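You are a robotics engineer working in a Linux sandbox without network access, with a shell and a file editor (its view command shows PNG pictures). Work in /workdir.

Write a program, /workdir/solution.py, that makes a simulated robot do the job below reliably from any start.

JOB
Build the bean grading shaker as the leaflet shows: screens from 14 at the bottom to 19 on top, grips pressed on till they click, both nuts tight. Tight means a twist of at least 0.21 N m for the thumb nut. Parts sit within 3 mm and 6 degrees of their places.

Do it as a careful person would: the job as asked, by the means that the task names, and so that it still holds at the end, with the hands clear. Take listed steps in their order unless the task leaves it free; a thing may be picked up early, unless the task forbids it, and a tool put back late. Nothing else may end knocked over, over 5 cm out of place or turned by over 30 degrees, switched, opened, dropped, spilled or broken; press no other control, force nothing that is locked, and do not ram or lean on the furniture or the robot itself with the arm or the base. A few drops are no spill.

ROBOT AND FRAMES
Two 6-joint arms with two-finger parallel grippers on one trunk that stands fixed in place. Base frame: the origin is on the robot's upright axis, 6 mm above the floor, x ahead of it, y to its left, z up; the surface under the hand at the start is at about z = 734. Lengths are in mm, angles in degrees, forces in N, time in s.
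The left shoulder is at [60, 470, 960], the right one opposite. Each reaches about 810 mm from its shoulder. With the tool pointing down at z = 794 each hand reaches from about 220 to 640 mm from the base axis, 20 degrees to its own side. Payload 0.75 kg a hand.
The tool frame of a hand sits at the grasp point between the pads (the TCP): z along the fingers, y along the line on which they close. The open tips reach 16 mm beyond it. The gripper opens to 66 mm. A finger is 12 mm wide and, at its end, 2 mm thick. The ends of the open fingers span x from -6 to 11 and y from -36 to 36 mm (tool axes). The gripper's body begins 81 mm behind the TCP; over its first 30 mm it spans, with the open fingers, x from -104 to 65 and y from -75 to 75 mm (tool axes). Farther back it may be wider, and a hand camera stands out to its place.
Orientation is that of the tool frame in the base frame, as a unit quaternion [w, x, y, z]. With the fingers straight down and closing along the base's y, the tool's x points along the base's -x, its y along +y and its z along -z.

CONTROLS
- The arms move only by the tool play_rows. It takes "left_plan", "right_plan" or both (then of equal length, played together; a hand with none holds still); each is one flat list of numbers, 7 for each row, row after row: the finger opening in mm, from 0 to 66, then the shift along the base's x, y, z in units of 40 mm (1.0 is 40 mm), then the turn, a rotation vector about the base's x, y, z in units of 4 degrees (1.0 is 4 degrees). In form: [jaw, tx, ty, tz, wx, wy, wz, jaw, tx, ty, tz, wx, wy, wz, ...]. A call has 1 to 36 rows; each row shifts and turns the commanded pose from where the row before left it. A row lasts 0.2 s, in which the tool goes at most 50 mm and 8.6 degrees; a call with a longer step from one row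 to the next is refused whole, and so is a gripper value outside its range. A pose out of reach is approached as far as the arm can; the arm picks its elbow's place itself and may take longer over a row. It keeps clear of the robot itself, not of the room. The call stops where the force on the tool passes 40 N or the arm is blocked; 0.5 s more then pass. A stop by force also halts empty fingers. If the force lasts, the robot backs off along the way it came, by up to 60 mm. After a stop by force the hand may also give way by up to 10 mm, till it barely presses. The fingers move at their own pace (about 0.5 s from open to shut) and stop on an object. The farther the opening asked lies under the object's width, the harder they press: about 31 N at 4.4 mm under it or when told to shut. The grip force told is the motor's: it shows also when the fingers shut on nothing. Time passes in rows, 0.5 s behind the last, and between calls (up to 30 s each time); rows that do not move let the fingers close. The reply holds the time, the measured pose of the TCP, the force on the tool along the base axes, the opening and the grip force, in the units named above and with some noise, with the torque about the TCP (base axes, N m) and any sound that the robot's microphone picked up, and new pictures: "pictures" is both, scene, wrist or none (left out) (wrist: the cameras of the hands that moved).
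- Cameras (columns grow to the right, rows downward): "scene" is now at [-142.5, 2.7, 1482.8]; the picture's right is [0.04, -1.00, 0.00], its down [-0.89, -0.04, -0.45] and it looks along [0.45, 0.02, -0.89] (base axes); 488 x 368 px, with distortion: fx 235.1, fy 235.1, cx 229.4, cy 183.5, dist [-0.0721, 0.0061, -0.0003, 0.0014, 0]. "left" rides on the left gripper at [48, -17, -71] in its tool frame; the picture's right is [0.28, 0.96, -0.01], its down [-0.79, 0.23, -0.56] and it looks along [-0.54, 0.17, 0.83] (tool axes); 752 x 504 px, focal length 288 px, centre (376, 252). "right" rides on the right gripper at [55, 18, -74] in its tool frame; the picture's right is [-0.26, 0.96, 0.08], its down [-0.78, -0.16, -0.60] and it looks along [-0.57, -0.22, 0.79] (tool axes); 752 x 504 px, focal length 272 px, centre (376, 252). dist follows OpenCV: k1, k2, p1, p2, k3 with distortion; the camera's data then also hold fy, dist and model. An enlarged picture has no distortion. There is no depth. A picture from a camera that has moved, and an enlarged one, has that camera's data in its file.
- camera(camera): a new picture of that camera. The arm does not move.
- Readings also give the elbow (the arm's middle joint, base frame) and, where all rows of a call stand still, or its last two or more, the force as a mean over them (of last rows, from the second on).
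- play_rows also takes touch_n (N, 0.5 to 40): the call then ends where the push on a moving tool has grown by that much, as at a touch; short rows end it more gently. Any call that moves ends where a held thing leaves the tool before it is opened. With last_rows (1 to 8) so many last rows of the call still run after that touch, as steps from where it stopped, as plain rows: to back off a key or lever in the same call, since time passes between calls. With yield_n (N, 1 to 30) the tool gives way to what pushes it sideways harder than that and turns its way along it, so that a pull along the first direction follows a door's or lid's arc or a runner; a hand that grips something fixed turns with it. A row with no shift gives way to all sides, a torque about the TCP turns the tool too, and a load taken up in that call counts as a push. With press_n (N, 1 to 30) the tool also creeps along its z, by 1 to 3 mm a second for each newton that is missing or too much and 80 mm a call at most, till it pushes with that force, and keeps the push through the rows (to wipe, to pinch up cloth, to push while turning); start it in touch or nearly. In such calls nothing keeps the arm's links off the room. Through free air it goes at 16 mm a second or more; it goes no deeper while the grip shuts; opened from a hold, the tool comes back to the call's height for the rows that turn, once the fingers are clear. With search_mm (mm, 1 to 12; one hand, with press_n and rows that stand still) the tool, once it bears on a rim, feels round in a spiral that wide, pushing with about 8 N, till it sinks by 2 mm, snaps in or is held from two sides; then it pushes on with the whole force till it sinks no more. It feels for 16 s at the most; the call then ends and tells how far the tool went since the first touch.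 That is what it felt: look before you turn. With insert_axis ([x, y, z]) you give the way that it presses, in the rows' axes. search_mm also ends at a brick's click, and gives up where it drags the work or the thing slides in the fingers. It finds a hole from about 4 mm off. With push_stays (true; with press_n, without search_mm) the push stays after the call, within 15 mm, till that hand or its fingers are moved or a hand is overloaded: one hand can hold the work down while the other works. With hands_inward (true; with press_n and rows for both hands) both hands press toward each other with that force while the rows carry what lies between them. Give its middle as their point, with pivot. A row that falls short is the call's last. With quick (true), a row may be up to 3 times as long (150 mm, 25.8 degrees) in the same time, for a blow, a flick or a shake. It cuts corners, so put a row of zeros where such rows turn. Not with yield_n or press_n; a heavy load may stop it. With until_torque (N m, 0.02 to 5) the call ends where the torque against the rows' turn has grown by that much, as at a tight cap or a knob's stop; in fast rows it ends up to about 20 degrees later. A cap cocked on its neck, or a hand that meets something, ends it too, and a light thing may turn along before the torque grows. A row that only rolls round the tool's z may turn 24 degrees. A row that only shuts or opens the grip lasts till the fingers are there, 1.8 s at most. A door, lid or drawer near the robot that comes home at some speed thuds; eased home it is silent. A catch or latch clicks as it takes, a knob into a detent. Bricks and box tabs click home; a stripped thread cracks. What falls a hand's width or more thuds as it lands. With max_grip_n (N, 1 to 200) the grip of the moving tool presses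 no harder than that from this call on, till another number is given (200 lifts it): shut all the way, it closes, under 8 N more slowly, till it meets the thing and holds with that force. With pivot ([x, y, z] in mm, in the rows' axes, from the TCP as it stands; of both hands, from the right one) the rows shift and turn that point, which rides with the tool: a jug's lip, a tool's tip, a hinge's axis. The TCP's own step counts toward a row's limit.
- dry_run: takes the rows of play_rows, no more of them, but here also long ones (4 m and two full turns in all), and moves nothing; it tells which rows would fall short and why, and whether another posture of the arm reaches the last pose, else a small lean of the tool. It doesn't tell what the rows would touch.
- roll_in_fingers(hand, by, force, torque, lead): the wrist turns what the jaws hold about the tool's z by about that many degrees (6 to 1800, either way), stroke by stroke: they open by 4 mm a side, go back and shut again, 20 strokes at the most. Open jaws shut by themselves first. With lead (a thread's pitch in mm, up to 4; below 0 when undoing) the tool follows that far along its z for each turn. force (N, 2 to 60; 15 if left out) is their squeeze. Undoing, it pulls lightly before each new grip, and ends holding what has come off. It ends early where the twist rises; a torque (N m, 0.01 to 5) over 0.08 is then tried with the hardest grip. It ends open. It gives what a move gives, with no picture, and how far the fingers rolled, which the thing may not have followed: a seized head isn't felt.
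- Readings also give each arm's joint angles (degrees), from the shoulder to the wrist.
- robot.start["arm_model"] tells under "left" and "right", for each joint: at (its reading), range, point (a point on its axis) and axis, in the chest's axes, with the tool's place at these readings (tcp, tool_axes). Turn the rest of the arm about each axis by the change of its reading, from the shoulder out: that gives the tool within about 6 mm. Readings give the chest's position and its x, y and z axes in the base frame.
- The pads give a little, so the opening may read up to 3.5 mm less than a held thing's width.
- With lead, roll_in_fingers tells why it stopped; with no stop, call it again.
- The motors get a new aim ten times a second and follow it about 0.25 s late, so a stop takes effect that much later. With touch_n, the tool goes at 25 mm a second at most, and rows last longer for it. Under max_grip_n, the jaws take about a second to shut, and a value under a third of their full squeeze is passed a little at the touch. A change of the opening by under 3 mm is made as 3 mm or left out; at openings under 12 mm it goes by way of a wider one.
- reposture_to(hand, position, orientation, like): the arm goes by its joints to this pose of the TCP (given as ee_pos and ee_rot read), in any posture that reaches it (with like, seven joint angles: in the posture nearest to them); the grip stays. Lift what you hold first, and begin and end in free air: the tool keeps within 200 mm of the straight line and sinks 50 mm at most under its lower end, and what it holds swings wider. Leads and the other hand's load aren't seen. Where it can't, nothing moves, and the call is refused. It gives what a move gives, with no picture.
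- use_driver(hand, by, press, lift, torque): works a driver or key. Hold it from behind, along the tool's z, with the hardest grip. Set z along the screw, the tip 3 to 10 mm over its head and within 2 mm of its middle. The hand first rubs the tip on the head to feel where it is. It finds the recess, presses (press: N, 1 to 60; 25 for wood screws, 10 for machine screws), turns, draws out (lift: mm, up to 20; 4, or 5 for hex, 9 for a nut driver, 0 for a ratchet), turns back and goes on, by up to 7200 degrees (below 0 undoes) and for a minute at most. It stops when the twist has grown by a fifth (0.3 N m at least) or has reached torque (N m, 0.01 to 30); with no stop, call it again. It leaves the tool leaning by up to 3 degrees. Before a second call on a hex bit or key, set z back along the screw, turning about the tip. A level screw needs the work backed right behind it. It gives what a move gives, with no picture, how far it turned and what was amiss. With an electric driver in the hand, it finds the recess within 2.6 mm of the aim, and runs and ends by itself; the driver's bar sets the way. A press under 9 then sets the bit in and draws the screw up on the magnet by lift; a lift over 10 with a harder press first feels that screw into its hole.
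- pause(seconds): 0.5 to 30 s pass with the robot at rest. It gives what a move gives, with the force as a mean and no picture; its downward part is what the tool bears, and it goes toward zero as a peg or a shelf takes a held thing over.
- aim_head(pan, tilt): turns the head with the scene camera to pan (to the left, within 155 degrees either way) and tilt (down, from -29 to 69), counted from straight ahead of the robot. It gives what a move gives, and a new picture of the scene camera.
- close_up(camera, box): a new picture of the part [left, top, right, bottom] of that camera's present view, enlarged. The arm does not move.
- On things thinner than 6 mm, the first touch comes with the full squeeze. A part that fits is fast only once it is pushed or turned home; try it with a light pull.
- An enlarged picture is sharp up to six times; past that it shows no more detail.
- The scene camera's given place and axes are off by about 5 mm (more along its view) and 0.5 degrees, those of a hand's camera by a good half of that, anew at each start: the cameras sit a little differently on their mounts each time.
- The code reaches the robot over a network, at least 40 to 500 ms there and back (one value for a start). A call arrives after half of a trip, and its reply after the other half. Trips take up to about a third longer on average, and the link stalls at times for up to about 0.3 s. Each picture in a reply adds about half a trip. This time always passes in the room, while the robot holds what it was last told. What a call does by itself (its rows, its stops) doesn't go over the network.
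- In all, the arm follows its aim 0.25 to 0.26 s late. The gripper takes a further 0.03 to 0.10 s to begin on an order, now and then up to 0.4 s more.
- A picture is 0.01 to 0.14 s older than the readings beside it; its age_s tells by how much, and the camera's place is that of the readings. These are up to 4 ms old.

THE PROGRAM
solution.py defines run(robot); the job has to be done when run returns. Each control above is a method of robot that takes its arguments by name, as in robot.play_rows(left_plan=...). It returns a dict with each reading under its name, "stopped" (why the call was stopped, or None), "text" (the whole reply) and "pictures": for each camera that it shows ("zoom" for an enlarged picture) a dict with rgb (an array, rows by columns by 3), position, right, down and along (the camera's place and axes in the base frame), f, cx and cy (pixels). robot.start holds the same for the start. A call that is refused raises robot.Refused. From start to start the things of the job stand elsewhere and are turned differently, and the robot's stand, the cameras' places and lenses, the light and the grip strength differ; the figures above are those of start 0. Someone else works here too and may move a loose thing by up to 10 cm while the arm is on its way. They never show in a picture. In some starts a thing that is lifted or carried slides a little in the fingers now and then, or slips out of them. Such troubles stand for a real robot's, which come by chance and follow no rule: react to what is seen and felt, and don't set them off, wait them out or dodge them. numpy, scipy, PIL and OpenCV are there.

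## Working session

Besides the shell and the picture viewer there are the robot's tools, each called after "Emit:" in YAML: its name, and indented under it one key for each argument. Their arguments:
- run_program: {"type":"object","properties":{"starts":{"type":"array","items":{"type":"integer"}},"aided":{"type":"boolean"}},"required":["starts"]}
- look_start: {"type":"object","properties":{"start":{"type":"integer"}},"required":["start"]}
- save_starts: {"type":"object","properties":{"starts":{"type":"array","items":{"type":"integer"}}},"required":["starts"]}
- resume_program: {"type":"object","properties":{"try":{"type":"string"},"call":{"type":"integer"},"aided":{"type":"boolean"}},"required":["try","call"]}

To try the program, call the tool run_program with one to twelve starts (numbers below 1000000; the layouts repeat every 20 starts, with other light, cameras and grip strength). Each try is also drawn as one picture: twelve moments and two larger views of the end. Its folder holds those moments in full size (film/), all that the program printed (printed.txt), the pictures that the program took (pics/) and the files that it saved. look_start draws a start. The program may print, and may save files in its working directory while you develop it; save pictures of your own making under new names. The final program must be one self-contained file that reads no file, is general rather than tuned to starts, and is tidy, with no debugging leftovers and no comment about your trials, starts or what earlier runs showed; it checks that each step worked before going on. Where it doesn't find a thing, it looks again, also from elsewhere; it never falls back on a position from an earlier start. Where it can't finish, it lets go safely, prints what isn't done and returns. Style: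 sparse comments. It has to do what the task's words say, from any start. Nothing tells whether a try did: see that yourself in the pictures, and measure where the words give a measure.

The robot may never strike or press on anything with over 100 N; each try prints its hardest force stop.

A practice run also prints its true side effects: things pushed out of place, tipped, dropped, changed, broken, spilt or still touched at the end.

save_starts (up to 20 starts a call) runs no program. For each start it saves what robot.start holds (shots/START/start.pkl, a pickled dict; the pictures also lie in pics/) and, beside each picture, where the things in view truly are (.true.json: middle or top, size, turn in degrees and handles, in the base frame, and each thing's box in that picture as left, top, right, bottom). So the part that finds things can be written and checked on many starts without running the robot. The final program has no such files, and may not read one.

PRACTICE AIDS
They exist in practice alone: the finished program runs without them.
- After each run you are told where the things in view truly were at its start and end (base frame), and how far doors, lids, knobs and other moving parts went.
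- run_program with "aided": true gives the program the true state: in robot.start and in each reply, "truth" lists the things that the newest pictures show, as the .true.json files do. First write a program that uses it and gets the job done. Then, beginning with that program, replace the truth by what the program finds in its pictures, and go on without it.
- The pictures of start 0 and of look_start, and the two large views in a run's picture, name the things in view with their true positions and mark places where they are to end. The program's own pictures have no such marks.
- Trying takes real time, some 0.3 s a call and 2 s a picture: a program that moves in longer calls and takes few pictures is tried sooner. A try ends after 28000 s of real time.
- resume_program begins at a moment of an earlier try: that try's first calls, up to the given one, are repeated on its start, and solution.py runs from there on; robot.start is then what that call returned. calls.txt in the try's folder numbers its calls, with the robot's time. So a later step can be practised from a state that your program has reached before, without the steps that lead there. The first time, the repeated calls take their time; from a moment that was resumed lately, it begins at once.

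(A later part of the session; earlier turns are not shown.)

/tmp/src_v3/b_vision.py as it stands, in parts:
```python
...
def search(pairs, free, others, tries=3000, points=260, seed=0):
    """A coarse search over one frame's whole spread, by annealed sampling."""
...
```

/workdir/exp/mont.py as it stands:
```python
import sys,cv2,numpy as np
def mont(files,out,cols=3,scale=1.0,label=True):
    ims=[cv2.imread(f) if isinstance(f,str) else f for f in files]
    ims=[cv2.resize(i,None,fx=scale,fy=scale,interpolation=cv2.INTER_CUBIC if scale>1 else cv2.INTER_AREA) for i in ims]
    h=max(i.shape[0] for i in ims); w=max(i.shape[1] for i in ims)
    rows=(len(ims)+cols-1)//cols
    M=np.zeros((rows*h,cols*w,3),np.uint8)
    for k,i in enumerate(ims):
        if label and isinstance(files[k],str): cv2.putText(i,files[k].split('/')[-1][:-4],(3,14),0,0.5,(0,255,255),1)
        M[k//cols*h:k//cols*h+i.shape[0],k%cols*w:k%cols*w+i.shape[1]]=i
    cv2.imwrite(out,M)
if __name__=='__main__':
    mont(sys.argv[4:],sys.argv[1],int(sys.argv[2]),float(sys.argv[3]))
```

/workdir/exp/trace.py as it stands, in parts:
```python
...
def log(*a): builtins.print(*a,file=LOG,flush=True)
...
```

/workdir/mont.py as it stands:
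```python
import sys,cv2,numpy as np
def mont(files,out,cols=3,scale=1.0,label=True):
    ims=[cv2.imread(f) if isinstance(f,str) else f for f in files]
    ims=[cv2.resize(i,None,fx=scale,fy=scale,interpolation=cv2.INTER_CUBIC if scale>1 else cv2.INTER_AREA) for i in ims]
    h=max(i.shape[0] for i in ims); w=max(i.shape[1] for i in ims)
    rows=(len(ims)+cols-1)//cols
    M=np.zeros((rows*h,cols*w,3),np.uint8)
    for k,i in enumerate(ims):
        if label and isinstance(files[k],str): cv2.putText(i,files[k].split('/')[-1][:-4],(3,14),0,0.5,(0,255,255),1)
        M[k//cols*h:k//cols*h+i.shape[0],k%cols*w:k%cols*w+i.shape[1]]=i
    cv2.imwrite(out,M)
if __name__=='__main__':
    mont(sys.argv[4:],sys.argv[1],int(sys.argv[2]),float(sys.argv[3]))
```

```bash
cd /workdir && cat > exp/nut.py <<'E'
import sys,re
d=sys.argv[1]; lo=int(sys.argv[2]); hi=int(sys.argv[3])
rows=[];cur={}
for l in open(d+'/log.txt'):
    m=re.match(r'#(\d+) (.*)',l)
    if not m or not lo<=int(m[1])<=hi: continue
    n,t=int(m[1]),m[2].strip()
    if t.startswith('see'):
        s=re.search(r'see (\S+) .*base (\[.*?\]) SEAT (\[.*?\]) (\[.*?\]) ?\[(.*)\] yaw (\S+)',t)
        if s: cur.update(h=s[3].split()[2][:-1],p=s[5],yaw=float(s[6]))
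    elif t.startswith('shut'): cur['F']=t.split()[2]
    elif t.startswith('push'): cur['t6']=re.search(r't6 (\S+)',t)[1]; cur['miss']=re.search(r'miss (\[.*?\]\[.*?\])',t)[1]
    elif 'left the tool' in t: cur['t6']='POP'
    elif t.startswith('stroke'):
        cur.update(n=n,k=t.split()[1]); rows.append(cur); cur={}
    elif t.startswith(('SWEEP','STEP','SITS','REVIEW')): rows.append(f'{n} {t[:50]}')
out=''
for i,r in enumerate(rows):
    if isinstance(r,str): out+='\n'+r+'\n'; continue
    nx=[x for x in rows[i+1:] if isinstance(x,dict)]
    turn=(r.get('yaw',0)-nx[0].get('yaw',0)+30)%360-30 if nx else 0
    out+=f"h{r.get('h')} {turn:.0f}/{r['k']}0 t{r.get('t6','STOP')}"+(' '+r.get('miss','')+' '+r.get('p','')+' F'+r.get('F','')+'\n' if len(sys.argv)>4 else '; ')
print(out)
E
python3 exp/nut.py runs/025_start25 595 800; python3 exp/nut.py runs/025_start23 890 1100;python3 exp/nut.py runs/025_start24 690 945; python3 exp/nut.py runs/025_start24 1360 1500;  python3 exp/nut.py runs/025_start28 600 1100; python3 exp/nut.py runs/025_start30 600 1090; python3 exp/nut.py runs/025_start31 600 950; python3 exp/nut.py runs/025_start35 580 1200
```

```text
600 SWEEP l 32 13
h5.5 73/120 t-0.18; h5.5 121/120 t-0.05; h5.0 74/120 tSTOP; h4.6 112/120 tSTOP; h4.2 99/120 tSTOP; h3.9 119/120 t-0.06; h3.5 119/120 t-0.09; h3.2 119/120 t-0.06; h2.7 119/120 t-0.16; h2.4 118/120 t-0.18; h2.1 118/120 t0.02; h1.7 118/120 t0.09; h1.2 119/120 t-0.16; h0.7 119/120 t-0.16; h0.3 59/120 tSTOP; h0 30/30 t0.09; h0.1 104/120 tSTOP; h-0.3 28/30 t0.02; h-0.4 38/120 t0.34; h-0.4 1/120 t0.27; h-0.4 0/120 t0.33; h-0.4 1/120 t0.35; h-0.4 1/120 t0.35; h-0.4 1/120 t0.37; h-0.4 1/120 t0.37; h-0.5 1/120 t0.33; h-0.4 0/120 t0.36; h-0.5 1/120 t0.32; h-0.5 0/120 t0.35; h-0.5 0/120 t0.33; 

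896 SWEEP l 24 15
h7.4 140/140 t0.07; h7.0 141/140 t0.11; h6.5 138/140 t0.10; h6.1 85/140 tSTOP; h5.8 142/140 t0.08; h5.3 141/140 t0.03; h4.8 135/140 t0.12; h4.2 141/140 t0.09; h3.7 140/140 t0.05; h3.3 110/140 tSTOP; h2.9 32/30 t0.05; h2.7 143/140 t0.08; h2.2 140/140 t0.13; h1.8 133/140 tSTOP; h1.2 31/30 t-0.00; h1.2 142/140 t0.07; h0.8 58/140 t0.33; h0.7 1/140 t0.46; h0.8 0/140 t0.42; h0.6 1/140 t0.43; h0.3 1/140 t0.55; h0.1 1/140 t0.45; h0.2 0/140 t0.44; h0.1 1/140 t0.45; h0 0/140 t0.46; h0 1/140 t0.41; h-0.1 0/140 t0.45; h-0.2 1/140 t0.33; h-0.4 0/140 t0.41; h-0.5 0/140 t0.39; h0.1 1/140 t0.35; h-0.2 0/140 t0.36; 
1099 REVIEW gone [] new [] base [3.3 0.5 0]

1099 SWEEP l 24 14


698 SWEEP r 32 12
h9.4 110/110 t0.08; h9.1 75/110 tSTOP; h8.8 79/110 tSTOP; h8.4 107/110 t-0.10; h7.9 113/110 t-0.15; h7.6 110/110 t-0.12; h7.0 107/110 t0.05; h7.0 73/110 tSTOP; h7.1 42/110 tSTOP; h6.8 111/110 t-0.01; h6.0 110/110 t-0.13; h5.7 110/110 t0.02; h5.2 111/110 t-0.06; h5.3 108/110 t-0.06; h4.8 79/110 tSTOP; h4.7 111/110 t0.05; h4.7 108/110 t-0.00; h4.2 94/110 tSTOP; h3.9 109/110 t0.19; h3.2 110/110 t0.08; h2.9 108/110 t0.15; h2.8 110/110 t0.10; h2.6 110/110 t0.19; h1.8 105/110 t0.00; h1.5 43/110 t0.27; h1.5 0/110 t0.33; h1.4 2/110 t0.34; h1.4 1/110 t0.33; h1.4 0/110 t0.28; h1.4 0/110 t0.38; h1.4 1/110 t0.35; h1.4 0/110 tSTOP; h1.4 0/30 t0.07; h1.3 1/110 t0.39; h1.4 0/110 t0.36; h1.3 0/110 tSTOP; h1.2 0/30 t0.16; h1.2 0/110 t0.51; h1.2 0/110 t0.32; 
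941 REVIEW gone [] new [] base [-4.0 1.6 0]

941 SWEEP r 32 12


1366 SWEEP r 0 16
h9.9 141/150 t-0.09; h9.8 150/150 t0.05; h9.5 82/150 tSTOP; h9.4 150/150 t0.09; h9.0 150/150 t0.05; h8.3 119/150 tSTOP; h8.2 150/150 t0.05; h8.1 150/150 t0.06; h7.7 150/150 t0.05; h7.0 150/150 t0.06; h6.4 150/150 t0.08; h6.3 150/150 t0.07; h5.6 151/150 t0.04; h5.1 150/150 t0.05; h4.6 150/150 t0.08; h4.1 150/150 t0.06; h3.5 0/150 t0.19; 
1490 REVIEW gone [] new [] base [27.6 -23.5 0]

1490 SWEEP r 0 16


618 SWEEP l 40 14
h6.8 83/130 t0.07; h6.4 129/130 t-0.01; h6.0 89/130 tSTOP; h5.6 12/130 tSTOP; h5.7 129/130 t-0.05; h5.2 129/130 t-0.03; h4.7 131/130 t-0.11; h4.4 130/130 t0.04; h3.9 129/130 t-0.00; h3.5 131/130 t-0.12; h3.0 129/130 t0.00; h2.6 129/130 t-0.01; h2.0 130/130 t0.06; h1.6 130/130 t-0.04; h1.1 127/130 t-0.02; h0.7 130/130 t-0.07; h0.3 131/130 t-0.24; h-0.1 128/130 t-0.15; h-0.5 45/130 t0.15; h-0.6 1/130 t0.30; h-0.6 0/130 tSTOP; h-0.6 0/30 t0.31; h-0.7 1/130 t0.19; h-0.8 1/130 t0.20; h-0.7 1/130 tSTOP; h-0.7 0/30 t0.21; h-0.6 0/130 t0.14; h-0.6 1/130 tSTOP; h-0.8 0/30 t0.05; h-0.7 1/130 t0.47; h-0.6 1/130 t0.36; h-0.7 -1/130 tSTOP; h-0.7 1/30 t0.06; h-0.6 100/130 tSTOP; 
829 REVIEW gone [] new [] base [3.4 1.5 0]

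829 STEP 14 thumb nut (t1513 w3592 pics 306 base [479.

860 SWEEP r 32 11
h5.7 76/100 t-0.12; h5.5 101/100 t-0.12; h5.1 101/100 t-0.16; h4.9 98/100 t0.07; h4.5 102/100 t0.04; h4.3 100/100 t-0.06; h3.9 101/100 t-0.05; h3.6 50/100 tSTOP; h3.4 99/100 tSTOP; h3.1 101/100 t0.01; h2.7 14/100 tSTOP; h2.6 30/30 t-0.09; h2.5 100/100 t-0.05; h2.3 70/100 tSTOP; h2.1 31/30 t-0.02; h1.9 42/100 tSTOP; h1.8 30/30 t-0.00; h1.7 71/100 tSTOP; h1.5 31/30 t-0.04; h1.4 100/100 t-0.04; h1.2 100/100 t-0.05; h0.8 0/100 tSTOP; 
1015 REVIEW gone [] new [] base [3.8 -3.3 0]


631 SWEEP l 24 16
h8.8 149/150 t-0.00; h8.6 148/150 t0.05; h8.1 148/150 t0.09; h7.6 148/150 t-0.09; h7.0 149/150 t0.05; h6.6 148/150 t0.07; h5.8 104/150 tSTOP; h5.3 149/150 t-0.00; h4.8 62/150 tSTOP; h4.5 150/150 t0.00; h4.1 61/150 tSTOP; h4.0 48/150 tSTOP; h3.9 49/150 tSTOP; h3.6 51/150 tSTOP; h3.5 40/150 tSTOP; h3.6 145/150 tSTOP; h3.3 150/150 t0.15; h2.8 63/150 tSTOP; h2.5 31/30 t0.08; h2.5 96/150 tSTOP; h2.1 30/30 t0.11; h2.0 58/150 tSTOP; h1.8 31/30 t0.10; h1.8 77/150 tSTOP; h1.4 29/30 t0.10; h1.5 17/150 t0.29; h1.5 169/150 tSTOP; 
806 STEP 14 thumb nut (t1565 w2996 pics 302 base [426.

847 SWEEP r 40 13
h7.3 118/120 t0.18; h6.9 118/120 t0.11; h6.4 75/120 tSTOP; h6.0 120/120 t0.12; h5.9 13/120 tSTOP; h5.8 73/120 tSTOP; h5.4 119/120 t-0.05; h5.2 119/120 t-0.01; h4.9 72/120 tSTOP; h4.3 119/120 t0.16; h4.2 82/120 tSTOP; h4.2 118/120 t0.28; h3.8 84/120 tSTOP; h3.2 68/120 tSTOP; h3.2 120/120 t0.01; h2.6 119/120 t0.34; h2.5 64/120 tSTOP; h2.3 30/30 t-0.04; h2.0 119/120 t0.21; h1.7 120/120 t0.19; h1.4 66/120 tSTOP; h1.2 29/30 t-0.06; h1.0 119/120 t0.08; h0.7 118/120 t0.11; h0.2 99/120 t0.28; h-0.1 2/120 t0.28; h0.2 1/120 t0.26; h0 0/120 t0.41; h-0.2 1/120 t0.33; h-0.1 0/120 t0.31; h-0.1 1/120 t0.43; h-0.3 1/120 t0.41; h-0.3 1/120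 t0.36; h-0.3 0/120 t0.33; h-0.3 0/120 tSTOP; h-0.3 0/30 t0.16; 
1089 REVIEW gone [] new [] base [19.2 -16.8 0]

1089 SWEEP r 32 13


635 SITS True SEAT [0 0.1 0.6] [-0.2 0.4] [1.0] [423 -

635 STEP 13 thumb nut (t1170 w1428 pics 264 base [428.

688 SWEEP r 16 14
h6.9 134/130 t0.05; h6.4 126/130 t-0.02; h6.0 132/130 t0.07; h5.6 132/130 t0.01; h4.9 124/130 t0.00; h4.8 16/130 tSTOP; h4.7 131/130 t0.04; h4.7 129/130 t0.05; h4.9 132/130 t0.10; h4.9 130/130 t0.00; h4.8 123/130 t0.03; h4.4 128/130 t0.09; h3.9 15/130 tSTOP; h3.8 126/130 t0.03; h3.3 127/130 t0.01; h3.4 133/130 tSTOP; h2.5 30/30 t0.05; h2.0 86/130 t0.27; h1.6 0/130 t0.02; h0.6 10/130 t0.28; h0.1 10/30 t0.09; h-0.2 -1/30 tPOP; h-0.2 21/30 t0.09; 
870 REVIEW gone [] new [] base [-31.4 51.9 0]

870 SWEEP r 32 13
h0.1 3/30 t0.30; h-0.1 1/120 t0.09; h0.1 0/120 t0.06; h0.2 1/120 t0.17; h0.2 0/120 tSTOP; h0.2 0/30 t0.03; 
948 REVIEW gone [] new [] base [52.3 15.9 0]

948 SWEEP r 40 9


591 SWEEP l 0 16
h7.5 50/150 t0.03; h7.3 129/150 tSTOP; h7.1 11/150 tSTOP; h7.0 97/150 tSTOP; h6.6 150/150 t0.05; h6.2 150/150 t0.05; h5.8 95/150 tSTOP; h5.4 150/150 t0.10; h4.9 32/150 tSTOP; h4.8 151/150 t0.06; h4.3 70/150 tSTOP; h4.0 148/150 t0.08; h3.6 149/150 t0.08; h3.3 78/150 tSTOP; h2.9 31/30 t0.04; h2.9 77/150 tSTOP; h2.8 30/30 t0.08; h2.8 40/150 tSTOP; h2.6 30/30 t0.05; h2.5 150/150 t0.09; h2.2 71/150 tSTOP; h2.0 30/30 t0.07; h1.9 150/150 t0.06; h1.4 48/150 tSTOP; h1.2 31/30 t0.08; h1.1 283/150 tSTOP; 
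773 REVIEW gone [] new [] base [-1.8 1.6 0]

773 STEP 14 thumb nut (t1314 w2081 pics 292 base [418.

840 SWEEP l 32 11

860 SITS False SEAT [-0.2 -1.8 -12.7] [-0.1 0.5] [0.66

860 REVIEW gone ['thumb nut'] new [('thumb nut', '[267

922 SWEEP l 32 11
h7.9 101/100 t-0.07; h7.7 68/100 tSTOP; h7.4 22/100 tSTOP; h7.4 103/100 t-0.00; h7.0 100/100 t-0.11; h6.6 100/100 t-0.12; h6.2 75/100 tSTOP; h5.9 72/100 tSTOP; h5.7 102/100 t-0.06; h5.3 100/100 t-0.08; h5.0 100/100 t-0.10; h4.7 73/100 tSTOP; h4.5 99/100 t-0.02; h4.1 100/100 t-0.11; h3.7 75/100 tSTOP; h3.2 95/100 tSTOP; h2.8 30/30 t-0.13; h2.7 100/100 t-0.09; h2.5 101/100 t0.10; h2.3 100/100 t0.02; h1.8 68/100 tSTOP; h1.6 31/30 t-0.02; h1.5 101/100 t0.10; h1.0 99/100 t-0.08; h0.7 68/100 tSTOP; h0.4 30/30 t-0.02; h0.2 101/100 t0.11; h-0.1 56/100 tSTOP; h-0.4 31/30 t-0.02; h-0.5 44/100 tSTOP; h-0.6 30/30 t-0.20; h-0.8 0/100 tSTOP; 
1152 REVIEW gone [] new [] base [-9.0 -4.6 0]
```

```bash
cd /workdir && awk -F'[# ]' '$2>=1460 && $2<=1503' runs/025_start24/log.txt | cut -c1-210; ls runs/025_start24/o14[5-9]*.jpg
```

```text
#1461  stroke 15 0.05 
#1462 see 0.88 tool [0 0 -0.2][0.2 0.1 0] part [0.2 -0.1 -0.5][0 0 0] base [-0.1 0.1] SEAT [0.2 -0.1 4.1] [0 0] [413 -190 1032] yaw 37.0 tilt 0
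#1463  shut 26.7 26.7
#1464  push 2 miss [0.8 0.3 -0.1][0 -0.2 0.4] F [11 9 11] t6 0.06 w 26.7
#1466  stroke 15 0.05 
#1468 see 0.90 tool [0.1 0 0.1][-0.1 -0.1 0] part [0.2 0 -0.6][0 0 0] base [0 0] SEAT [0.2 0 3.5] [0 0] [413 -190 1031] yaw -113.0 tilt 0
#1469  shut 26.7 27.4
#1470  push 2 miss [0.7 1.1 0.1][0.1 -0.3 1.1] F [6 5 4] t6 0.19 w 26.7
#1472  stroke 15 0.05 
#1473 see 0.99 tool [-0.1 0 -0.3][0 0 -0.1] part [0.1 0 -0.6][-0.1 0 0] base [0.1 0] SEAT [0.1 0 2.9] [0 0.1] [413 -190 1031] yaw 98.0 tilt 0
#1474  settle 1 [-0.2 0 -1.2][-0.2 0.2 -0.1] q [36 20 66 4 96 -3] b 0.2
#1475  shut 26.7 27.0
#1476 NOTE play_rows ['stopped in row 28 (right hand): the held thing left the tool; the commanded pose is now the measured one'] [0.0, [409.3, -189.9, 1042.1]]
#1476 TROUBLE stopped in row 28 (right hand): the held thing left the tool; the comm <play<follow<stroke<screw<mount
#1479  stroke 15 0.05 stopped in row 28 (right hand): the held thing left the tool
#1481 see 0.40 tool [-16.2 10.4 7.7][2.8 2.6 0.6] part [-0.1 0 -0.8][0 -0.1 0] base [1.8 -0.9] SEAT [-0.1 0 2.1] [-0.1 0] [445 -214 1031] yaw 89.0 tilt 0
#1481 TROUBLE the thumb nut is not on its rod <screw<mount<run<run<<module>
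#1490   base [27.6 -23.5 0] 0.83
#1490 REVIEW gone [] new [] base [27.6 -23.5 0]
#1490 SWEEP r 0 16
#1493 see 0.97 tool [0.1 0.1 2.2][-0.1 -0.2 -0.3] part [0.3 0.5 -1.1][0.2 0.5 0] base [0.7 -0.4] SEAT [0.2 0.5 1.0] [0.4 -0.2] [445 -214 1031] yaw 89.0 tilt 0
#1495 see 0.88 tool [0.8 0.4 -0.1][0 0.3 -0.1] part [0.2 0.4 1.9][0 0 0] base [-0.6 -0.3] SEAT [0.2 0.4 2.9] [0 0] [445 -214 1031] yaw 89.0 tilt 0
#1496  settle 1 [-0.3 0.6 -0.6][0.1 0.2 0] q [31 23 62 4 98 -8] b 0.2
#1497  shut 26.0 27.2
#1498 NOTE play_rows ['stopped in row 14 (right hand): the held thing left the tool; the commanded pose is now the measured one'] [0.0, [439.8, -217.9, 1045.1]]
#1498 TROUBLE stopped in row 14 (right hand): the held thing left the tool; the comm <play<follow<stroke<screw<mount
#1501  stroke 15 0.05 stopped in row 14 (right hand): the held thing left the tool
#1502 see 0.46 tool [2.0 0.1 0][-0.3 0.9 -0.6] part [0.3 0.2 2.6][0 0 0] base [-1.5 -0.5] SEAT [0.3 0.2 5.5] [0 0] [445 -214 1031] yaw 87.0 tilt 0
#1502 TROUBLE the thumb nut is not on its rod <screw<mount<run<run<<module>
runs/025_start24/o1462.jpg
runs/025_start24/o1481.jpg
runs/025_start24/o1493.jpg
runs/025_start24/o1495.jpg
```

```bash
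cd /workdir && for s in 35 25 28 29; do echo == $s; grep -E "SITS True" runs/025_start$s/log.txt | sed -E 's/SITS True SEAT//; s/yaw.*//' | head -9 | tr '\n' ';'; echo; done; awk -F'[# ]' '$2>=420 && $2<=445' runs/025_start35/log.txt | cut -c1-190
```

```text
== 35
#166  [0.5 -0.3 0] [0 0] [0.98] [431 82 775] ;#204  [0.3 -0.1 0] [0 0] [1.0] [431 83 802] ;#241  [0.1 0.8 0] [0 0] [1.0] [431 84 828] ;#279  [0 0.6 0] [0 0] [0.99] [430 83 855] ;#319  [-1.1 1.9 0] [0 0] [1.0] [430 85 881] ;#355  [-0.4 1.2 0] [0 0] [0.96] [430 84 908] ;#393  [-0.7 -0.1 0] [0 0] [0.95] [430 83 934] ;#444  [-0.1 -0.8 0] [0 0] [1.0] [430 82 959] ;#480  [-0.1 0.9 -0.1] [-0.2 -0.2] [0.96] [430 83 982] ;
== 25
#170  [-0.3 1.0 0] [0 0] [0.99] [432 -5 766] ;#211  [1.3 0.3 0] [0 0] [0.93] [434 -6 791] ;#249  [0.9 1.6 0] [0 0] [0.95] [433 -5 817] ;#289  [-0.8 1.0 0] [0 0] [0.98] [432 -5 843] ;#334  [-0.7 1.1 0] [0 0] [0.88] [432 -5 869] ;#370  [-0.5 0.1 0] [0 0] [0.84] [433 -6 895] ;#412  [-0.9 0.3 0] [0 0] [0.95] [432 -6 921] ;#450  [-0.1 -0.8 0] [0 0] [1.0] [432 -7 945] ;#491  [0 -0.1 -0.1] [0.3 0] [0.99] [433 -6 967] ;
== 28
#196  [0.4 0.8 0] [0 0] [0.97] [465 12 770] ;#233  [-0.4 1.8 0] [0 0] [0.87] [465 13 796] ;#271  [-0.4 1.8 0] [0 0] [0.91] [465 13 822] ;#309  [-1.1 0.5 0] [0 0] [0.97] [464 12 848] ;#351  [0 0.4 0] [0 0] [0.87] [466 12 875] ;#386  [0.9 -0.6 0] [0 0] [0.83] [466 11 901] ;#428  [0 0.6 0] [0 0] [0.98] [466 12 927] ;#465  [0.6 0.3 0] [0 0] [1.0] [466 11 951] ;#504  [0 -0.4 -0.3] [-0.2 -0.2] [0.98] [465 11 974] ;
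== 29
#237  [-1.1 0 0] [0 0] [1.0] [473 -62 774] ;#276  [-1.2 -0.5 0] [0 0] [0.99] [472 -62 801] ;#314  [-1.4 -1.1 0] [0 0] [1.0] [473 -63 828] ;#354  [-0.7 -0.5 0] [0 0] [0.98] [474 -62 855] ;#394  [-0.5 0.5 0] [0 0] [0.99] [474 -61 882] ;#484  [-0.8 0.1 0] [0 0] [0.97] [475 -62 908] ;#521  [-0.6 0.7 0] [0 0] [0.98] [476 -61 935] ;#559  [1.4 1.5 0] [0 0] [1.0] [477 -60 960] ;#648  [0.1 0.4 -1.6] [-0.6 0.8] [0.98] [474 -61 983] ;
#420 see 0.98 tool [0.2 0 0.5][-0.1 0 0] part [-0.2 0 0.2][0.1 0.1 0] base [-0.1 0] 
#424 see 0.96 tool [0.2 -0.3 -0.4][0.2 -0.1 0.1] part [-0.1 0 0.1][-0.3 0.3 -0.1] base [0.1 0] SEAT [0.2 0.1 15.1] [0.1 0.3] 
#428  settle 4 [-1.0 -0.4 -1.3][0.2 0.1 -0.1] q [-52 22 77 15 62 -42] b 0.1
#429  push 0 miss [-1.0 -0.1 0.8][0.1 0 0.1] F [0 -2 4] t6 -0.01 w 21.4
#430  push 0 miss [0 -1.1 3.6][-0.2 -0.2 0] F [0 -4 12] t6 -0.00 w 21.4
#432 see 0.95 tool [0.2 0.6 -0.3][-0.2 0.1 -0.1] part [0 0 -0.1][0.2 0 0.2] base [0.1 0] SEAT [-0.2 -0.8 0.2] [-0.1 0.1] 
#443   base [0.1 0 0] 0.96
#444 SITS True SEAT [-0.1 -0.8 0] [0 0] [1.0] [430 82 959] yaw 176.0 tilt 0
#444 STEP 10 clamp bar (t686 w736 pics 195 base [419.5 84.4])
#444 PICK [310 31] r 48
```

```bash
cd /workdir && ls runs/025_start35 | grep -v '^o' | tr '\n' ' '; ls runs/025_start35/pics | wc -l; ls runs/025_start35/pics | tail -5; for s in "23 800 826" "25 1255 1277" "35 795 841"; do set -- $s; echo == $1; awk -F'[# ]' -v a=$2 -v b=$3 '$2>=a && $2<=b' runs/025_start$1/log.txt | cut -c1-200; done
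```

```text
calls.txt end.jpg film film.png log.txt pics printed.txt r0406.jpg r0773.jpg r0860.jpg r1152.jpg solution.py step0.pkl step1.pkl step10.pkl step11.pkl step12.pkl step13.pkl step14.pkl step2.pkl step3.pkl step4.pkl step5.pkl step6.pkl step7.pkl step8.pkl step9.pkl survey.jpg 808
986_zoom.png
989_left.json
989_left.png
994_left.json
994_left.png
== 23
#802  settle 4 [0.4 -0.3 1.9][-0.2 -0.1 0] q [-52 13 81 17 59 145] b 0.1
#803  push 0 miss [0.9 0.1 3.3][-0.1 -0.4 0.3] F [3 -4 12] t6 -0.02 w 25.9
#804  push 0 miss [1.2 -0.1 5.9][-0.3 -0.7 0.2] F [2 -4 14] t6 -0.03 w 25.9
#807 see 0.91 tool [-0.3 -0.6 -0.3][-0.1 0 -0.1] part [0.2 -0.4 0.3][-1.5 0.2 0] base [0 -0.1] SEAT [1.3 -1.0 9.8] [-0.6 1.9] [429 87 1041] yaw -98.0 tilt 2
#811 see 0.87 tool [0.3 0.5 0.2][0 0 0] part [0 -0.1 -0.2][-0.6 0.1 0] base [-0.1 0.2] SEAT [-0.1 -0.2 20.5] [0.1 1.0] [427 88 1052] yaw -98.0 tilt 4
#815  settle 4 [-0.3 -0.1 -1.0][0.2 0 0] q [-53 14 79 19 61 145] b 0.2
#816  push 0 miss [0.6 0 0.9][-0.1 -0.1 0.2] F [5 -7 4] t6 -0.02 w 25.9
#817  push 0 miss [0.9 0.2 1.8][-0.4 -0.2 0.6] F [0 -0 7] t6 0.16 w 26.3
#820 see 0.96 tool [-0.3 -0.4 -0.1][0 0 0] part [-0.1 0.5 0.3][0.3 -0.1 0] base [0 -0.3] SEAT [0.3 0.6 5.9] [-0.3 0] [428 88 1037] yaw -97.0 tilt 0
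#823  push 3 miss [-1.8 0.7 2.3][-0.1 -0.2 -0.1] F [-10 6 -1] t6 -0.03 w 25.9
#824 NOTE play_rows ['heard: thud']
#825 NOTE play_rows ['heard: thud, thud, thud']
#825 SWEEP l 24 15
== 25
#1257 see 0.89 tool [-0.3 -0.7 -3.2][-0.4 -0.2 -0.1] part [1.1 -0.9 3.2][-2.4 -0.9 0] base [-0.1 -0.1] SEAT [-1.0 -3.2 41.3] [-1.5 2.7] [428 -66 1039] yaw 164.0 tilt 5
#1262 see 0.83 tool [-0.4 -1.3 -1.4][0.6 -0.2 -0.4] part [-0.1 -0.2 -0.6][-1.6 -0.3 0] base [-0.1 0.1] SEAT [-0.8 -2.6 16.8] [-0.7 0.7] [429 -63 1016] yaw 163.0 tilt 2
#1266  settle 4 [-0.3 -0.8 -3.1][-0.2 0.2 -0.2] q [42 18 78 19 57 143] b 0.8
#1267  push 0 miss [-0.3 0.2 2.0][0.1 0.3 -0.2] F [3 1 10] t6 0.04 w 24.8
#1268  push 0 miss [0.4 1.1 4.6][0.5 -0.2 0.1] F [6 4 16] t6 0.10 w 24.8
#1271 see 0.91 tool [-0.5 -1.5 -0.6][0.4 -0.1 -0.1] part [-0.3 0.8 -1.5][1.5 -1.4 0] base [0.1 0.1] SEAT [-0.5 0.7 5.9] [-1.6 -2.4] [429 -60 1007] yaw 165.0 tilt 1
#1274  push 3 miss [-0.4 -0.1 0.2][-0.2 -0.1 -0.2] F [-7 -10 -0] t6 -0.00 w 24.7
#1275 NOTE play_rows ['heard: thud']
#1276 NOTE play_rows ['heard: thud']
#1276 SWEEP r 24 13
== 35
#796 see 0.88 tool [0.3 1.0 -1.0][0.1 -0.3 0.3] part [0.1 0.2 0.5][1.1 0 -0.1] base [0.4 0.1] SEAT [-1.2 0.5 16.5] [0.1 -1.2] [434 20 1027] yaw 49.0 tilt 4
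#797  settle 1 [0.2 -0.6 -0.5][-0.1 0.1 -0.2] q [48 27 64 18 53 149] b 0.5
#798  push 0 miss [1.1 1.0 5.0][1.0 -0.4 -0.3] F [9 8 13] t6 0.01 w 25.4
#801 see 0.87 tool [-0.1 -0.1 -0.2][0 0 0.1] part [0.9 -1.1 0.5][-4.1 -3.8 -0.1] base [-0.2 0] SEAT [2.2 0.2 12.0] [-4.2 3.2] [436 21 1023] yaw 49.0 tilt 4
#805 see 0.89 tool [-0.6 0.2 0][0.1 0.1 -0.2] part [-0.1 -0.2 0.3][-0.7 0.4 0] base [-0.1 0.2] SEAT [-0.9 -0.4 21.4] [0.1 0.9] [434 20 1032] yaw 50.0 tilt 1
#809  settle 4 [-0.1 -0.3 -1.3][0 0.2 -0.2] q [46 26 67 26 50 145] b 0.7
#810  push 0 miss [0.2 0.8 3.7][0.7 0.2 -0.4] F [7 7 11] t6 0.01 w 25.3
#811  push 0 miss [0.1 1.0 6.5][0.6 -0.3 -0.1] F [6 5 13] t6 0.02 w 25.3
#814 see 0.83 tool [-0.1 -0.3 0.3][-0.1 -0.4 0.4] part [-0.2 -0.6 0.1][-2.9 0.4 0] base [0.2 0] SEAT [-0.7 0.2 10.5] [-0.2 2.3] [434 21 1019] yaw 50.0 tilt 0
#818 see 0.90 tool [0.4 0.2 -0.7][0.3 0 -0.1] part [0 -0.4 0.4][-0.6 -0.3 0] base [-0.3 0] SEAT [0.3 0.1 16.5] [-0.3 0.5] [435 21 1027] yaw 50.0 tilt 1
#819  settle 1 [0.2 0.4 0][0.4 -0.1 0.1] q [45 25 70 31 46 140] b 0.7
#820  push 0 miss [0.9 1.1 5.3][0.7 -0.3 0.1] F [6 3 9] t6 0.04 w 25.4
#823 see 0.89 tool [0 -0.1 0][-0.1 0 -0.1] part [0 0 0][-0.1 -0.3 0] base [0.1 -0.1] SEAT [1.6 1.4 11.9] [-0.6 -0.5] [436 22 1023] yaw 51.0 tilt 2
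#827 see 0.89 tool [0.2 -0.1 -0.2][0.1 0.1 0.1] part [0.1 0 0][0 -0.5 0] base [0.2 0] SEAT [-0.9 -0.5 16.8] [-0.1 0] [434 20 1027] yaw 50.0 tilt 2
#830  settle 3 [-0.2 -0.3 1.5][-0.1 0 0.3] q [45 25 70 31 47 142] b 0.7
#831  push 0 miss [-0.4 0.1 3.5][-0.1 -0.1 0.1] F [3 -0 4] t6 0.09 w 25.5
#832  push 0 miss [1.5 0.5 4.9][0.6 -0.3 0.1] F [6 5 11] t6 0.22 w 25.5
#835 see 0.90 tool [0.8 0 -0.6][0.2 0.1 0.2] part [-0.1 -0.1 -0.4][-1.8 -0.3 0] base [1.3 0.4] SEAT [-0.2 0.1 7.5] [-0.5 0.9] [435 21 1019] yaw 52.0 tilt 0
#838  push 3 miss [-6.1 2.9 -4.6][0 1.1 0.3] F [-5 -4 -1] t6 -0.10 w 25.0
#839 NOTE play_rows ['heard: thud']
#840 SWEEP l 32 11
```

```bash
cd /workdir && for s in 23 24 25 28 30 31 35; do echo == $s; grep -B3 -A4 "push 3 " runs/025_start$s/log.txt | grep -E "push|SEAT|thud|^--" | sed -E 's/tool .* SEAT//' | cut -c1-140; done
```

```text
== 23
#816  push 0 miss [0.6 0 0.9][-0.1 -0.1 0.2] F [5 -7 4] t6 -0.02 w 25.9
#817  push 0 miss [0.9 0.2 1.8][-0.4 -0.2 0.6] F [0 -0 7] t6 0.16 w 26.3
#820 see 0.96  [0.3 0.6 5.9] [-0.3 0] [428 88 1037] yaw -97.0 tilt 0
#823  push 3 miss [-1.8 0.7 2.3][-0.1 -0.2 -0.1] F [-10 6 -1] t6 -0.03 w 25.9
#824 NOTE play_rows ['heard: thud']
#825 NOTE play_rows ['heard: thud, thud, thud']
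#828 see 0.39  [-2.6 0.4 -7.4] [-0.9 -0.3] [526 -304 757] yaw -90.0 tilt 0
--
#889  push 0 miss [-0.2 0.4 -0.1][0 -0.1 -0.4] F [0 -2 4] t6 -0.00 w 25.9
#890  push 0 miss [-0.1 0.3 2.8][-0.1 -0.5 -0.2] F [2 -4 10] t6 -0.03 w 25.9
#893 see 0.96  [0.2 0.3 6.8] [-0.8 -0.5] [434 89 1037] yaw 120.0 tilt 0
#894  push 3 miss [0 0.8 -0.3][0.1 -0.4 -0.4] F [-9 4 -2] t6 -0.26 w 25.9
#899 see 0.99  [-0.1 0.2 7.0] [-0.2 -0.3] [434 89 1037] yaw 70.0 tilt 0
#901 see 0.96  [-0.1 0.1 7.4] [0.1 0] [434 89 1037] yaw 70.0 tilt 0
== 24
#691  push 0 miss [1.0 -0.4 0.6][-0.6 -0.1 0.1] F [8 -16 5] t6 0.26 w 26.2
#692  push 0 miss [1.0 -0.4 3.4][-0.5 -0.2 0] F [4 -5 7] t6 0.36 w 26.2
#695 see 0.97  [0.4 -0.1 9.0] [-1.9 0.9] [444 -64 1039] yaw -51.0 tilt 0
#696  push 3 miss [-0.1 1.3 -0.8][0.3 -0.3 0.1] F [-13 9 -3] t6 -0.07 w 26.2
#702 see 0.98  [0.1 0.1 9.3] [-0.3 0.2] [444 -64 1039] yaw -101.0 tilt 0
#704 see 0.99  [0 0 9.4] [-0.1 0.1] [444 -64 1039] yaw -101.0 tilt 0
--
#1359  push 0 miss [0.7 0.2 1.5][0.1 -0.2 0] F [8 5 5] t6 0.00 w 26.7
#1360  push 0 miss [0.8 0 3.5][0.2 -0.4 -0.1] F [5 4 15] t6 -0.00 w 26.7
#1363 see 0.83  [0.4 -0.3 7.7] [0.9 0.2] [414 -189 1039] yaw 69.0 tilt 0
#1364  push 3 miss [-0.4 0 -0.5][-0.1 0 -0.2] F [-7 -10 -5] t6 -0.09 w 26.7
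#1369 see 0.99  [0 0.1 9.2] [0.2 0.9] [414 -189 1039] yaw 20.0 tilt 0
#1371 see 0.94  [0.1 -0.2 9.9] [0.1 0] [414 -189 1039] yaw 20.0 tilt 0
== 25
#593  push 0 miss [0.4 0 3.0][0 0 0] F [0 -0 4] t6 0.05 w 24.7
#594  push 0 miss [0.6 0.1 1.9][0 -0.2 -0.3] F [2 -2 5] t6 0.06 w 24.5
#597 see 0.91  [-0.7 0 6.4] [4.4 -1.8] [446 55 1003] yaw 38.0 tilt 5
#598  push 3 miss [-0.7 -0.2 -2.2][0.3 0 -0.5] F [-10 6 -5] t6 -0.18 w 24.5
#603 see 0.99  [-0.9 -0.2 6.2] [0.4 -0.3] [446 55 1002] yaw -10.0 tilt 0
#605 see 0.96  [-0.1 0 5.5] [0.1 0.1] [446 55 1002] yaw -10.0 tilt 0
--
#1267  push 0 miss [-0.3 0.2 2.0][0.1 0.3 -0.2] F [3 1 10] t6 0.04 w 24.8
#1268  push 0 miss [0.4 1.1 4.6][0.5 -0.2 0.1] F [6 4 16] t6 0.10 w 24.8
#1271 see 0.91  [-0.5 0.7 5.9] [-1.6 -2.4] [429 -60 1007] yaw 165.0 tilt 1
#1274  push 3 miss [-0.4 -0.1 0.2][-0.2 -0.1 -0.2] F [-7 -10 -0] t6 -0.00 w 24.7
#1275 NOTE play_rows ['heard: thud']
#1276 NOTE play_rows ['heard: thud']
#1279 see 0.43  [-0.8 1.2 -1.8] [-0.6 0.6] [455 58 996] yaw -37.0 tilt 0
== 28
#853  push 0 miss [0.5 0.2 0.8][0.1 -0.2 0.1] F [1 3 5] t6 0.06 w 25.1
#854  push 0 miss [0.7 0.4 2.1][0.3 -0.2 -0.1] F [6 4 14] t6 0.08 w 25.1
#857 see 0.90  [0.1 0.1 6.5] [-0.8 -0.7] [461 -50 1010] yaw -18.0 tilt 0
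#858  push 3 miss [0.4 -1.5 -0.6][0.2 0.2 0.5] F [-8 -12 -4] t6 -0.12 w 24.8
#863 see 1.00  [0.4 -0.4 6.1] [0.2 0.5] [461 -51 1010] yaw -68.0 tilt 0
#865 see 1.00  [0.2 0 5.7] [0.1 0] [461 -51 1010] yaw -68.0 tilt 0
== 30
#622  push 0 miss [0.4 0.5 2.1][-0.1 -0.4 0.3] F [0 1 4] t6 -0.00 w 24.8
#623  push 0 miss [1.8 0.2 5.2][-0.3 -0.6 0.1] F [4 -5 14] t6 -0.07 w 24.8
#626 see 0.69  [0.3 0.3 7.2] [0.7 -1.8] [441 101 1013] yaw -143.0 tilt 0
#629  push 3 miss [-0.3 1.0 -2.8][0.5 0.2 0.1] F [-11 8 -4] t6 -0.01 w 24.5
#634 see 1.00  [0.2 0.2 8.4] [0.6 0] [441 101 1013] yaw 157.0 tilt 0
#637 see 0.99  [0.1 0 8.8] [0.2 0.1] [441 101 1013] yaw 157.0 tilt 0
--
#840  push 0 miss [0.4 -0.1 1.3][-0.1 -0.3 0] F [6 5 5] t6 -0.11 w 24.5
#841  push 0 miss [0.8 -0.1 4.1][0.1 -0.4 0.2] F [6 6 12] t6 0.04 w 24.5
#844 see 0.89  [0.9 0.4 6.9] [0.3 0.5] [425 -24 1013] yaw -133.0 tilt 0
#845  push 3 miss [1.3 -2.0 -0.1][0.1 -0.5 0.1] F [-8 -16 -5] t6 -0.02 w 24.5
#850 see 0.99  [1.0 -0.5 7.3] [-0.3 0.2] [427 -27 1012] yaw 177.0 tilt 0
#852 see 0.90  [0.3 0 7.3] [0.2 -0.1] [427 -27 1012] yaw 177.0 tilt 0
== 31
#679  push 0 miss [1.6 0.6 3.9][0.3 0 -0.2] F [4 3 11] t6 0.07 w 24.8
#680  push 0 miss [-0.3 1.4 2.5][0.4 -0.1 0.6] F [6 4 4] t6 -0.02 w 24.5
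#683 see 0.95  [0.3 0.4 5.9] [-1.6 -2.5] [438 -75 1009] yaw -62.0 tilt 0
#686  push 3 miss [-2.9 3.7 -1.4][0.1 0.4 1.1] F [-6 -6 -4] t6 0.10 w 24.5
#691 see 0.91  [-1.4 1.8 7.2] [0.7 -0.3] [436 -70 1009] yaw -111.0 tilt 0
#693 see 0.99  [-0.2 -0.1 6.9] [0.1 0.2] [436 -70 1009] yaw -111.0 tilt 0
== 35
#584  push 0 miss [0.3 -0.1 1.5][-0.3 -0.1 0.2] F [3 -3 10] t6 -0.02 w 25.5
#585  push 0 miss [0.5 -0.1 4.4][-0.5 -0.3 0.1] F [4 -3 17] t6 -0.04 w 25.5
#588 see 0.87  [-0.2 0.1 8.0] [-0.2 0.7] [424 147 1019] yaw -31.0 tilt 0
#589  push 3 miss [-0.3 0.7 -0.3][0.2 0.2 0] F [-10 6 -1] t6 0.03 w 25.4
#594 see 0.98  [-0.4 0.3 8.0] [0.3 -0.6] [424 147 1019] yaw -80.0 tilt 0
#596 see 0.93  [-0.3 0.2 7.5] [-0.1 0] [424 147 1019] yaw -80.0 tilt 0
--
#831  push 0 miss [-0.4 0.1 3.5][-0.1 -0.1 0.1] F [3 -0 4] t6 0.09 w 25.5
#832  push 0 miss [1.5 0.5 4.9][0.6 -0.3 0.1] F [6 5 11] t6 0.22 w 25.5
#835 see 0.90  [-0.2 0.1 7.5] [-0.5 0.9] [435 21 1019] yaw 52.0 tilt 0
#838  push 3 miss [-6.1 2.9 -4.6][0 1.1 0.3] F [-5 -4 -1] t6 -0.10 w 25.0
#839 NOTE play_rows ['heard: thud']
#844 see 0.44  [-7.0 2.7 -5.0] [0.9 -0.1] [424 149 1012] yaw -81.0 tilt 0
#848 see 0.63  [0.1 0.1 0.4] [0 0] [424 149 1012] yaw -81.0 tilt 0
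--
#915  push 0 miss [0 0.4 3.0][0 -0.2 0.2] F [2 2 6] t6 0.05 w 25.1
#916  push 0 miss [-0.4 0.7 4.0][0.5 -0.5 0.2] F [8 8 10] t6 0.10 w 25.1
#919 see 0.89  [-0.9 0.5 7.4] [-0.7 0.8] [434 21 1019] yaw 60.0 tilt 0
#920  push 3 miss [-2.6 1.7 -1.0][0.2 -0.2 0.5] F [-7 -12 -4] t6 0.05 w 25.1
#926 see 0.98  [-2.5 0.8 9.1] [0.5 -0.6] [434 21 1019] yaw 9.0 tilt 0
#929 see 0.79  [-0.2 0.3 7.9] [-0.1 0.1] [434 21 1019] yaw 9.0 tilt 0
```

```bash
cd /workdir && python3 mont.py /tmp/m.jpg 1 0.85 runs/025_start23/o0820.jpg runs/025_start35/o0835.jpg runs/025_start25/o1271.jpg
```

```text
(no output)
```

View /tmp/m.jpg

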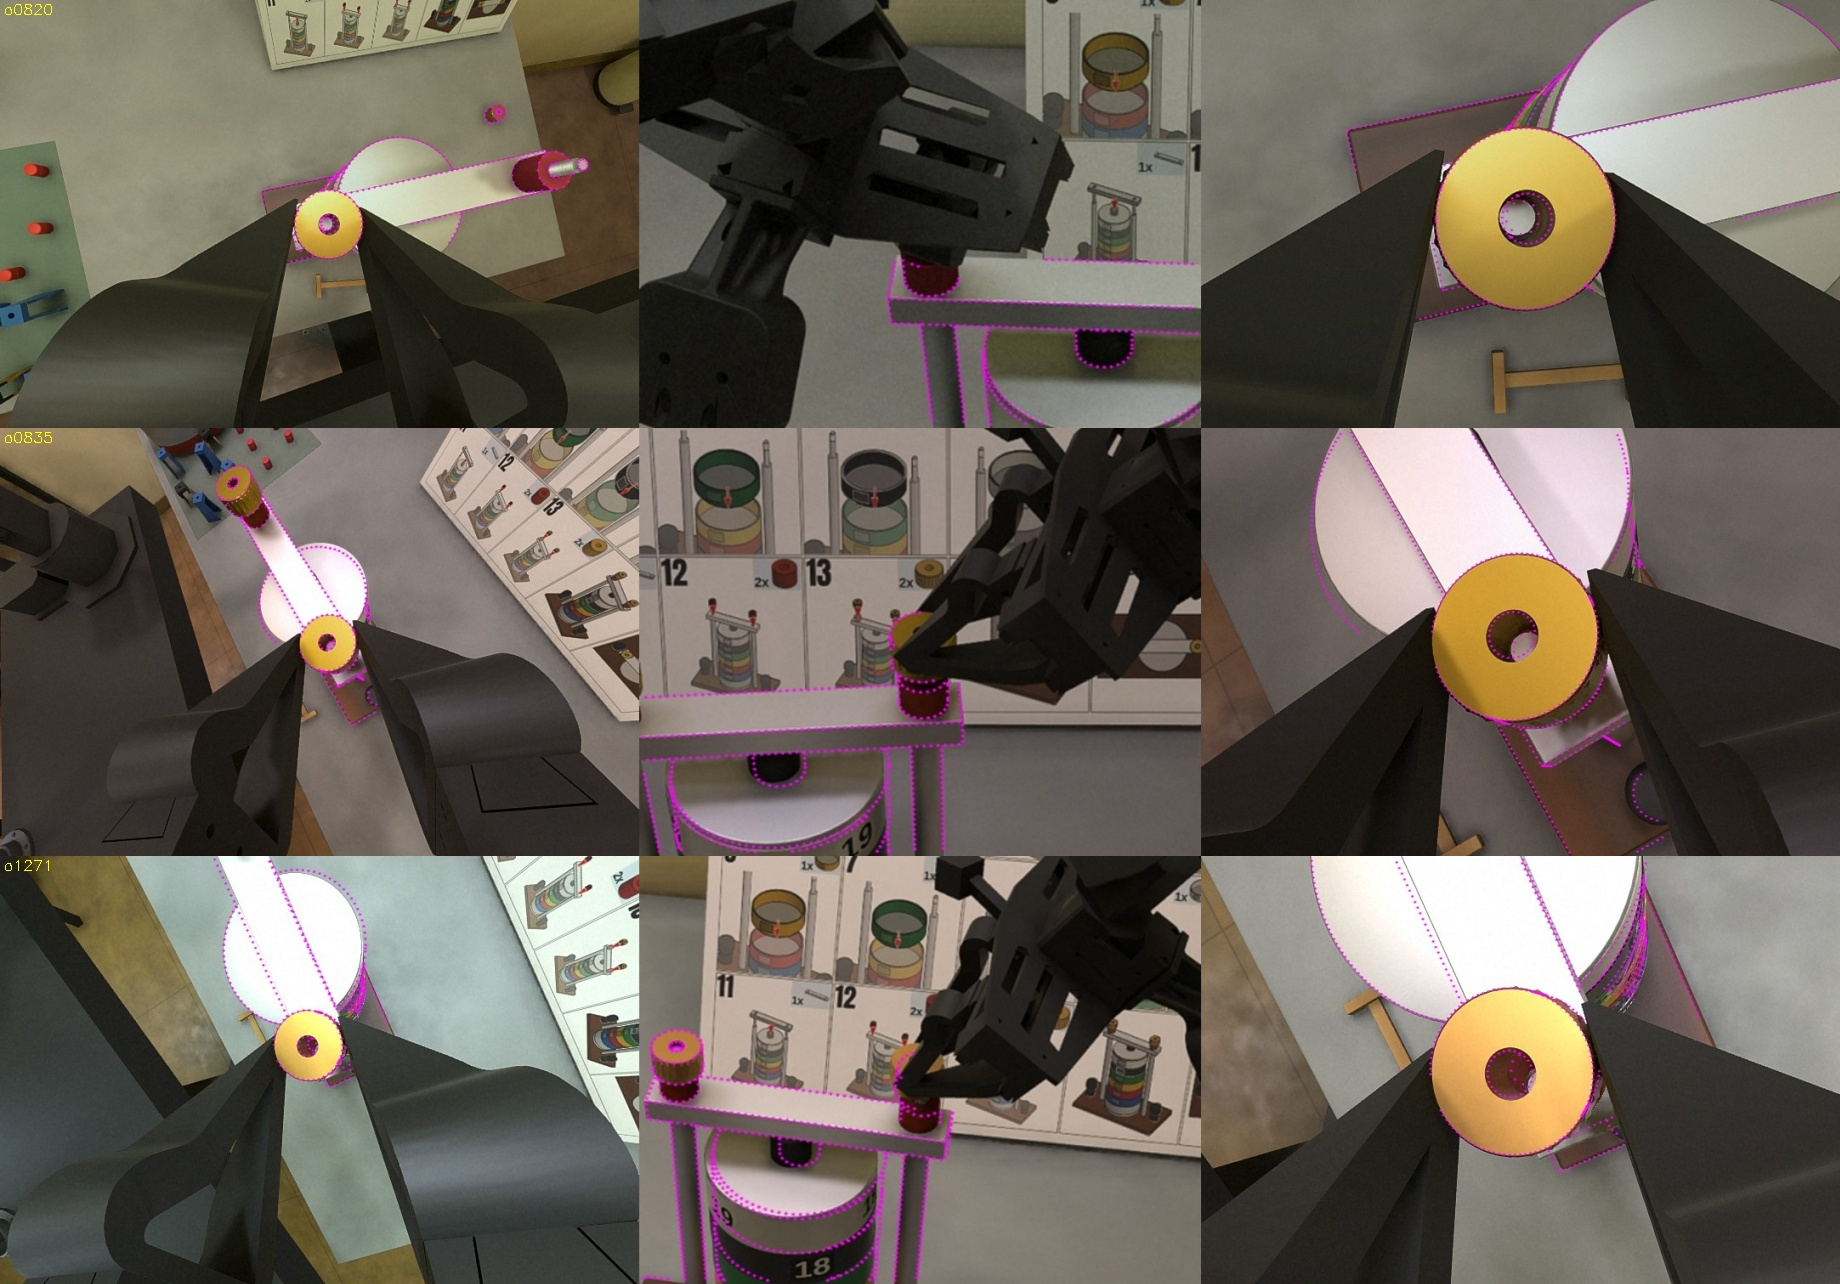

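```bash
cd /workdir && awk -F'[# ]' '$2>=648 && $2<=697' runs/025_start29/log.txt | cut -c1-170; for s in 23 24 25 28 29 30 31 35; do grep -h SURVEY runs/025_start$s/log.txt | cut -d' ' -f5; done | tr '\n' ' '; ls runs/025_start29/o06[5-9]*.jpg | tr '\n' ' '
```

```text
#648 SITS True SEAT [0.1 0.4 -1.6] [-0.6 0.8] [0.98] [474 -61 983] yaw -81.0 tilt 0
#648 STEP 11 buffer (t1153 w1303 pics 277 base [466.6 -52.2])
#648 PICK [487 312] l 44
#650 see 1.00 tool [-1.5 -1.4 -0.9][0 0.1 0.1] part [0.4 -0.1 0][0 0 0.3] base [-1.5 1.3] 
#652 see 1.00 tool [0.3 0.3 -0.2][-0.1 0 -0.2] part [0.1 0.1 0][0 0 1.0] base [-0.1 0.2] 
#654  push 0 miss [1.1 -0.5 2.7][-0.4 -0.6 0] F [-9 1 5] t6 0.09 w 39.2
#655  push 0 miss [1.3 -0.4 2.5][-0.3 -0.5 0.1] F [-12 2 6] t6 0.05 w 39.2
#656  push 0 miss [0.8 -0.9 1.8][-0.1 -0.2 -0.1] F [-14 2 5] t6 0.03 w 39.2
#658  settle 2 [0.8 -0.3 0.3][-0.1 -0.2 0.2] q [-5 53 76 -39 76 135] b 0.1
#659  shut 20.0 5.0
#661 see 0.99 tool [0.1 -0.2 0.7][0.2 0.1 0.1] part [0.4 0.2 0.1][-0.2 0.2 0] base [0 -0.6] 
#664 see 0.99 tool [2.1 0.8 -0.3][0.1 0.5 0] part [0.2 -0.1 -0.2][0 0.3 0] base [1.5 -0.7] SEAT [-0.4 0.8 58.4] [0.7 -0.1] 
#669 see 0.91 tool [0 0.2 -0.5][-0.2 0.2 -0.2] part [0.8 -0.4 -0.3][-0.5 -1.0 0] base [-0.1 -0.2] SEAT [1.6 0.6 32.9] [-1.2 0.6] 
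#671  settle 2 [-0.5 0.3 0.1][0 -0.1 -0.1] q [-50 24 70 0 42 5] b 0.2
#672  push 0 miss [-0.1 -0.5 4.3][-0.4 -0.4 -0.3] F [2 -2 8] t6 0.07 w 20.0
#675 see 0.91 tool [0.5 0.1 -0.1][0 0.2 0] part [-1.0 0.8 0.3][3.3 2.8 0] base [0.2 -0.1] SEAT [-0.9 0.4 26.4] [2.6 -2.9] 
#680 see 0.69 tool [-0.1 -0.4 -0.9][-0.3 -0.2 -0.2] part [-1.1 1.3 2.5][8.9 5.1 0] base [-0.2 0.1] SEAT [-1.4 1.2 32.6] [5.0 -8.8] 
#682  settle 2 [-0.1 -0.2 0.8][0 -0.1 -0.2] q [-49 19 86 -7 17 12] b 0.1
#683  push 0 miss [-0.8 0.1 4.0][-0.1 -0.3 0] F [1 -1 6] t6 -0.11 w 20.0
#684  push 0 miss [-0.6 -0.4 11.5][-0.9 -0.8 0] F [0 -2 9] t6 -0.03 w 20.0
#687 see 0.57 tool [1.7 -0.5 -0.9][-0.3 0.1 -0.1] part [2.5 -1.8 1.3][4.5 1.9 0] base [0.3 0] SEAT [3.2 -3.0 24.9] [1.2 -3.3] 
#689 see 0.63 tool [0.3 -0.1 -0.2][0 0.1 -0.1] part [-5.9 4.2 1.7][1.3 -3.0 0.2] base [0 0] SEAT [-5.0 2.9 25.2] [-3.6 -0.1] 
#694 see 0.59 tool [-1.0 0.4 0.9][0.3 -0.2 0.2] part [-4.1 2.7 0.2][-1.4 0.6 0] base [0.1 0] SEAT [-4.6 3.9 36.1] [0.3 1.3] 
#696 see 0.72 tool [0.2 -0.3 -0.3][-0.1 0 0] part [7.5 -4.8 -1.2][5.0 6.8 0.1] base [0 0] SEAT [7.3 -3.9 34.5] [6.4 -5.0] 
#696 TROUBLE a pose is out of reach <follow<settle<insert<bring<mount
1.0184 1.0338 0.9598 0.9826 0.9885 0.9599 0.9661 0.9820 runs/025_start29/o0664.jpg runs/025_start29/o0669.jpg runs/025_start29/o0675.jpg runs/025_start29/o0680.jpg runs/025_start29/o0687.jpg runs/025_start29/o0689.jpg runs/025_start29/o0694.jpg runs/025_start29/o0696.jpg 
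```

```bash
cd /workdir && python3 mont.py /tmp/m.jpg 1 0.85 runs/025_start29/o0669.jpg runs/025_start29/o0675.jpg runs/025_start29/o0687.jpg
```

```text
(no output)
```

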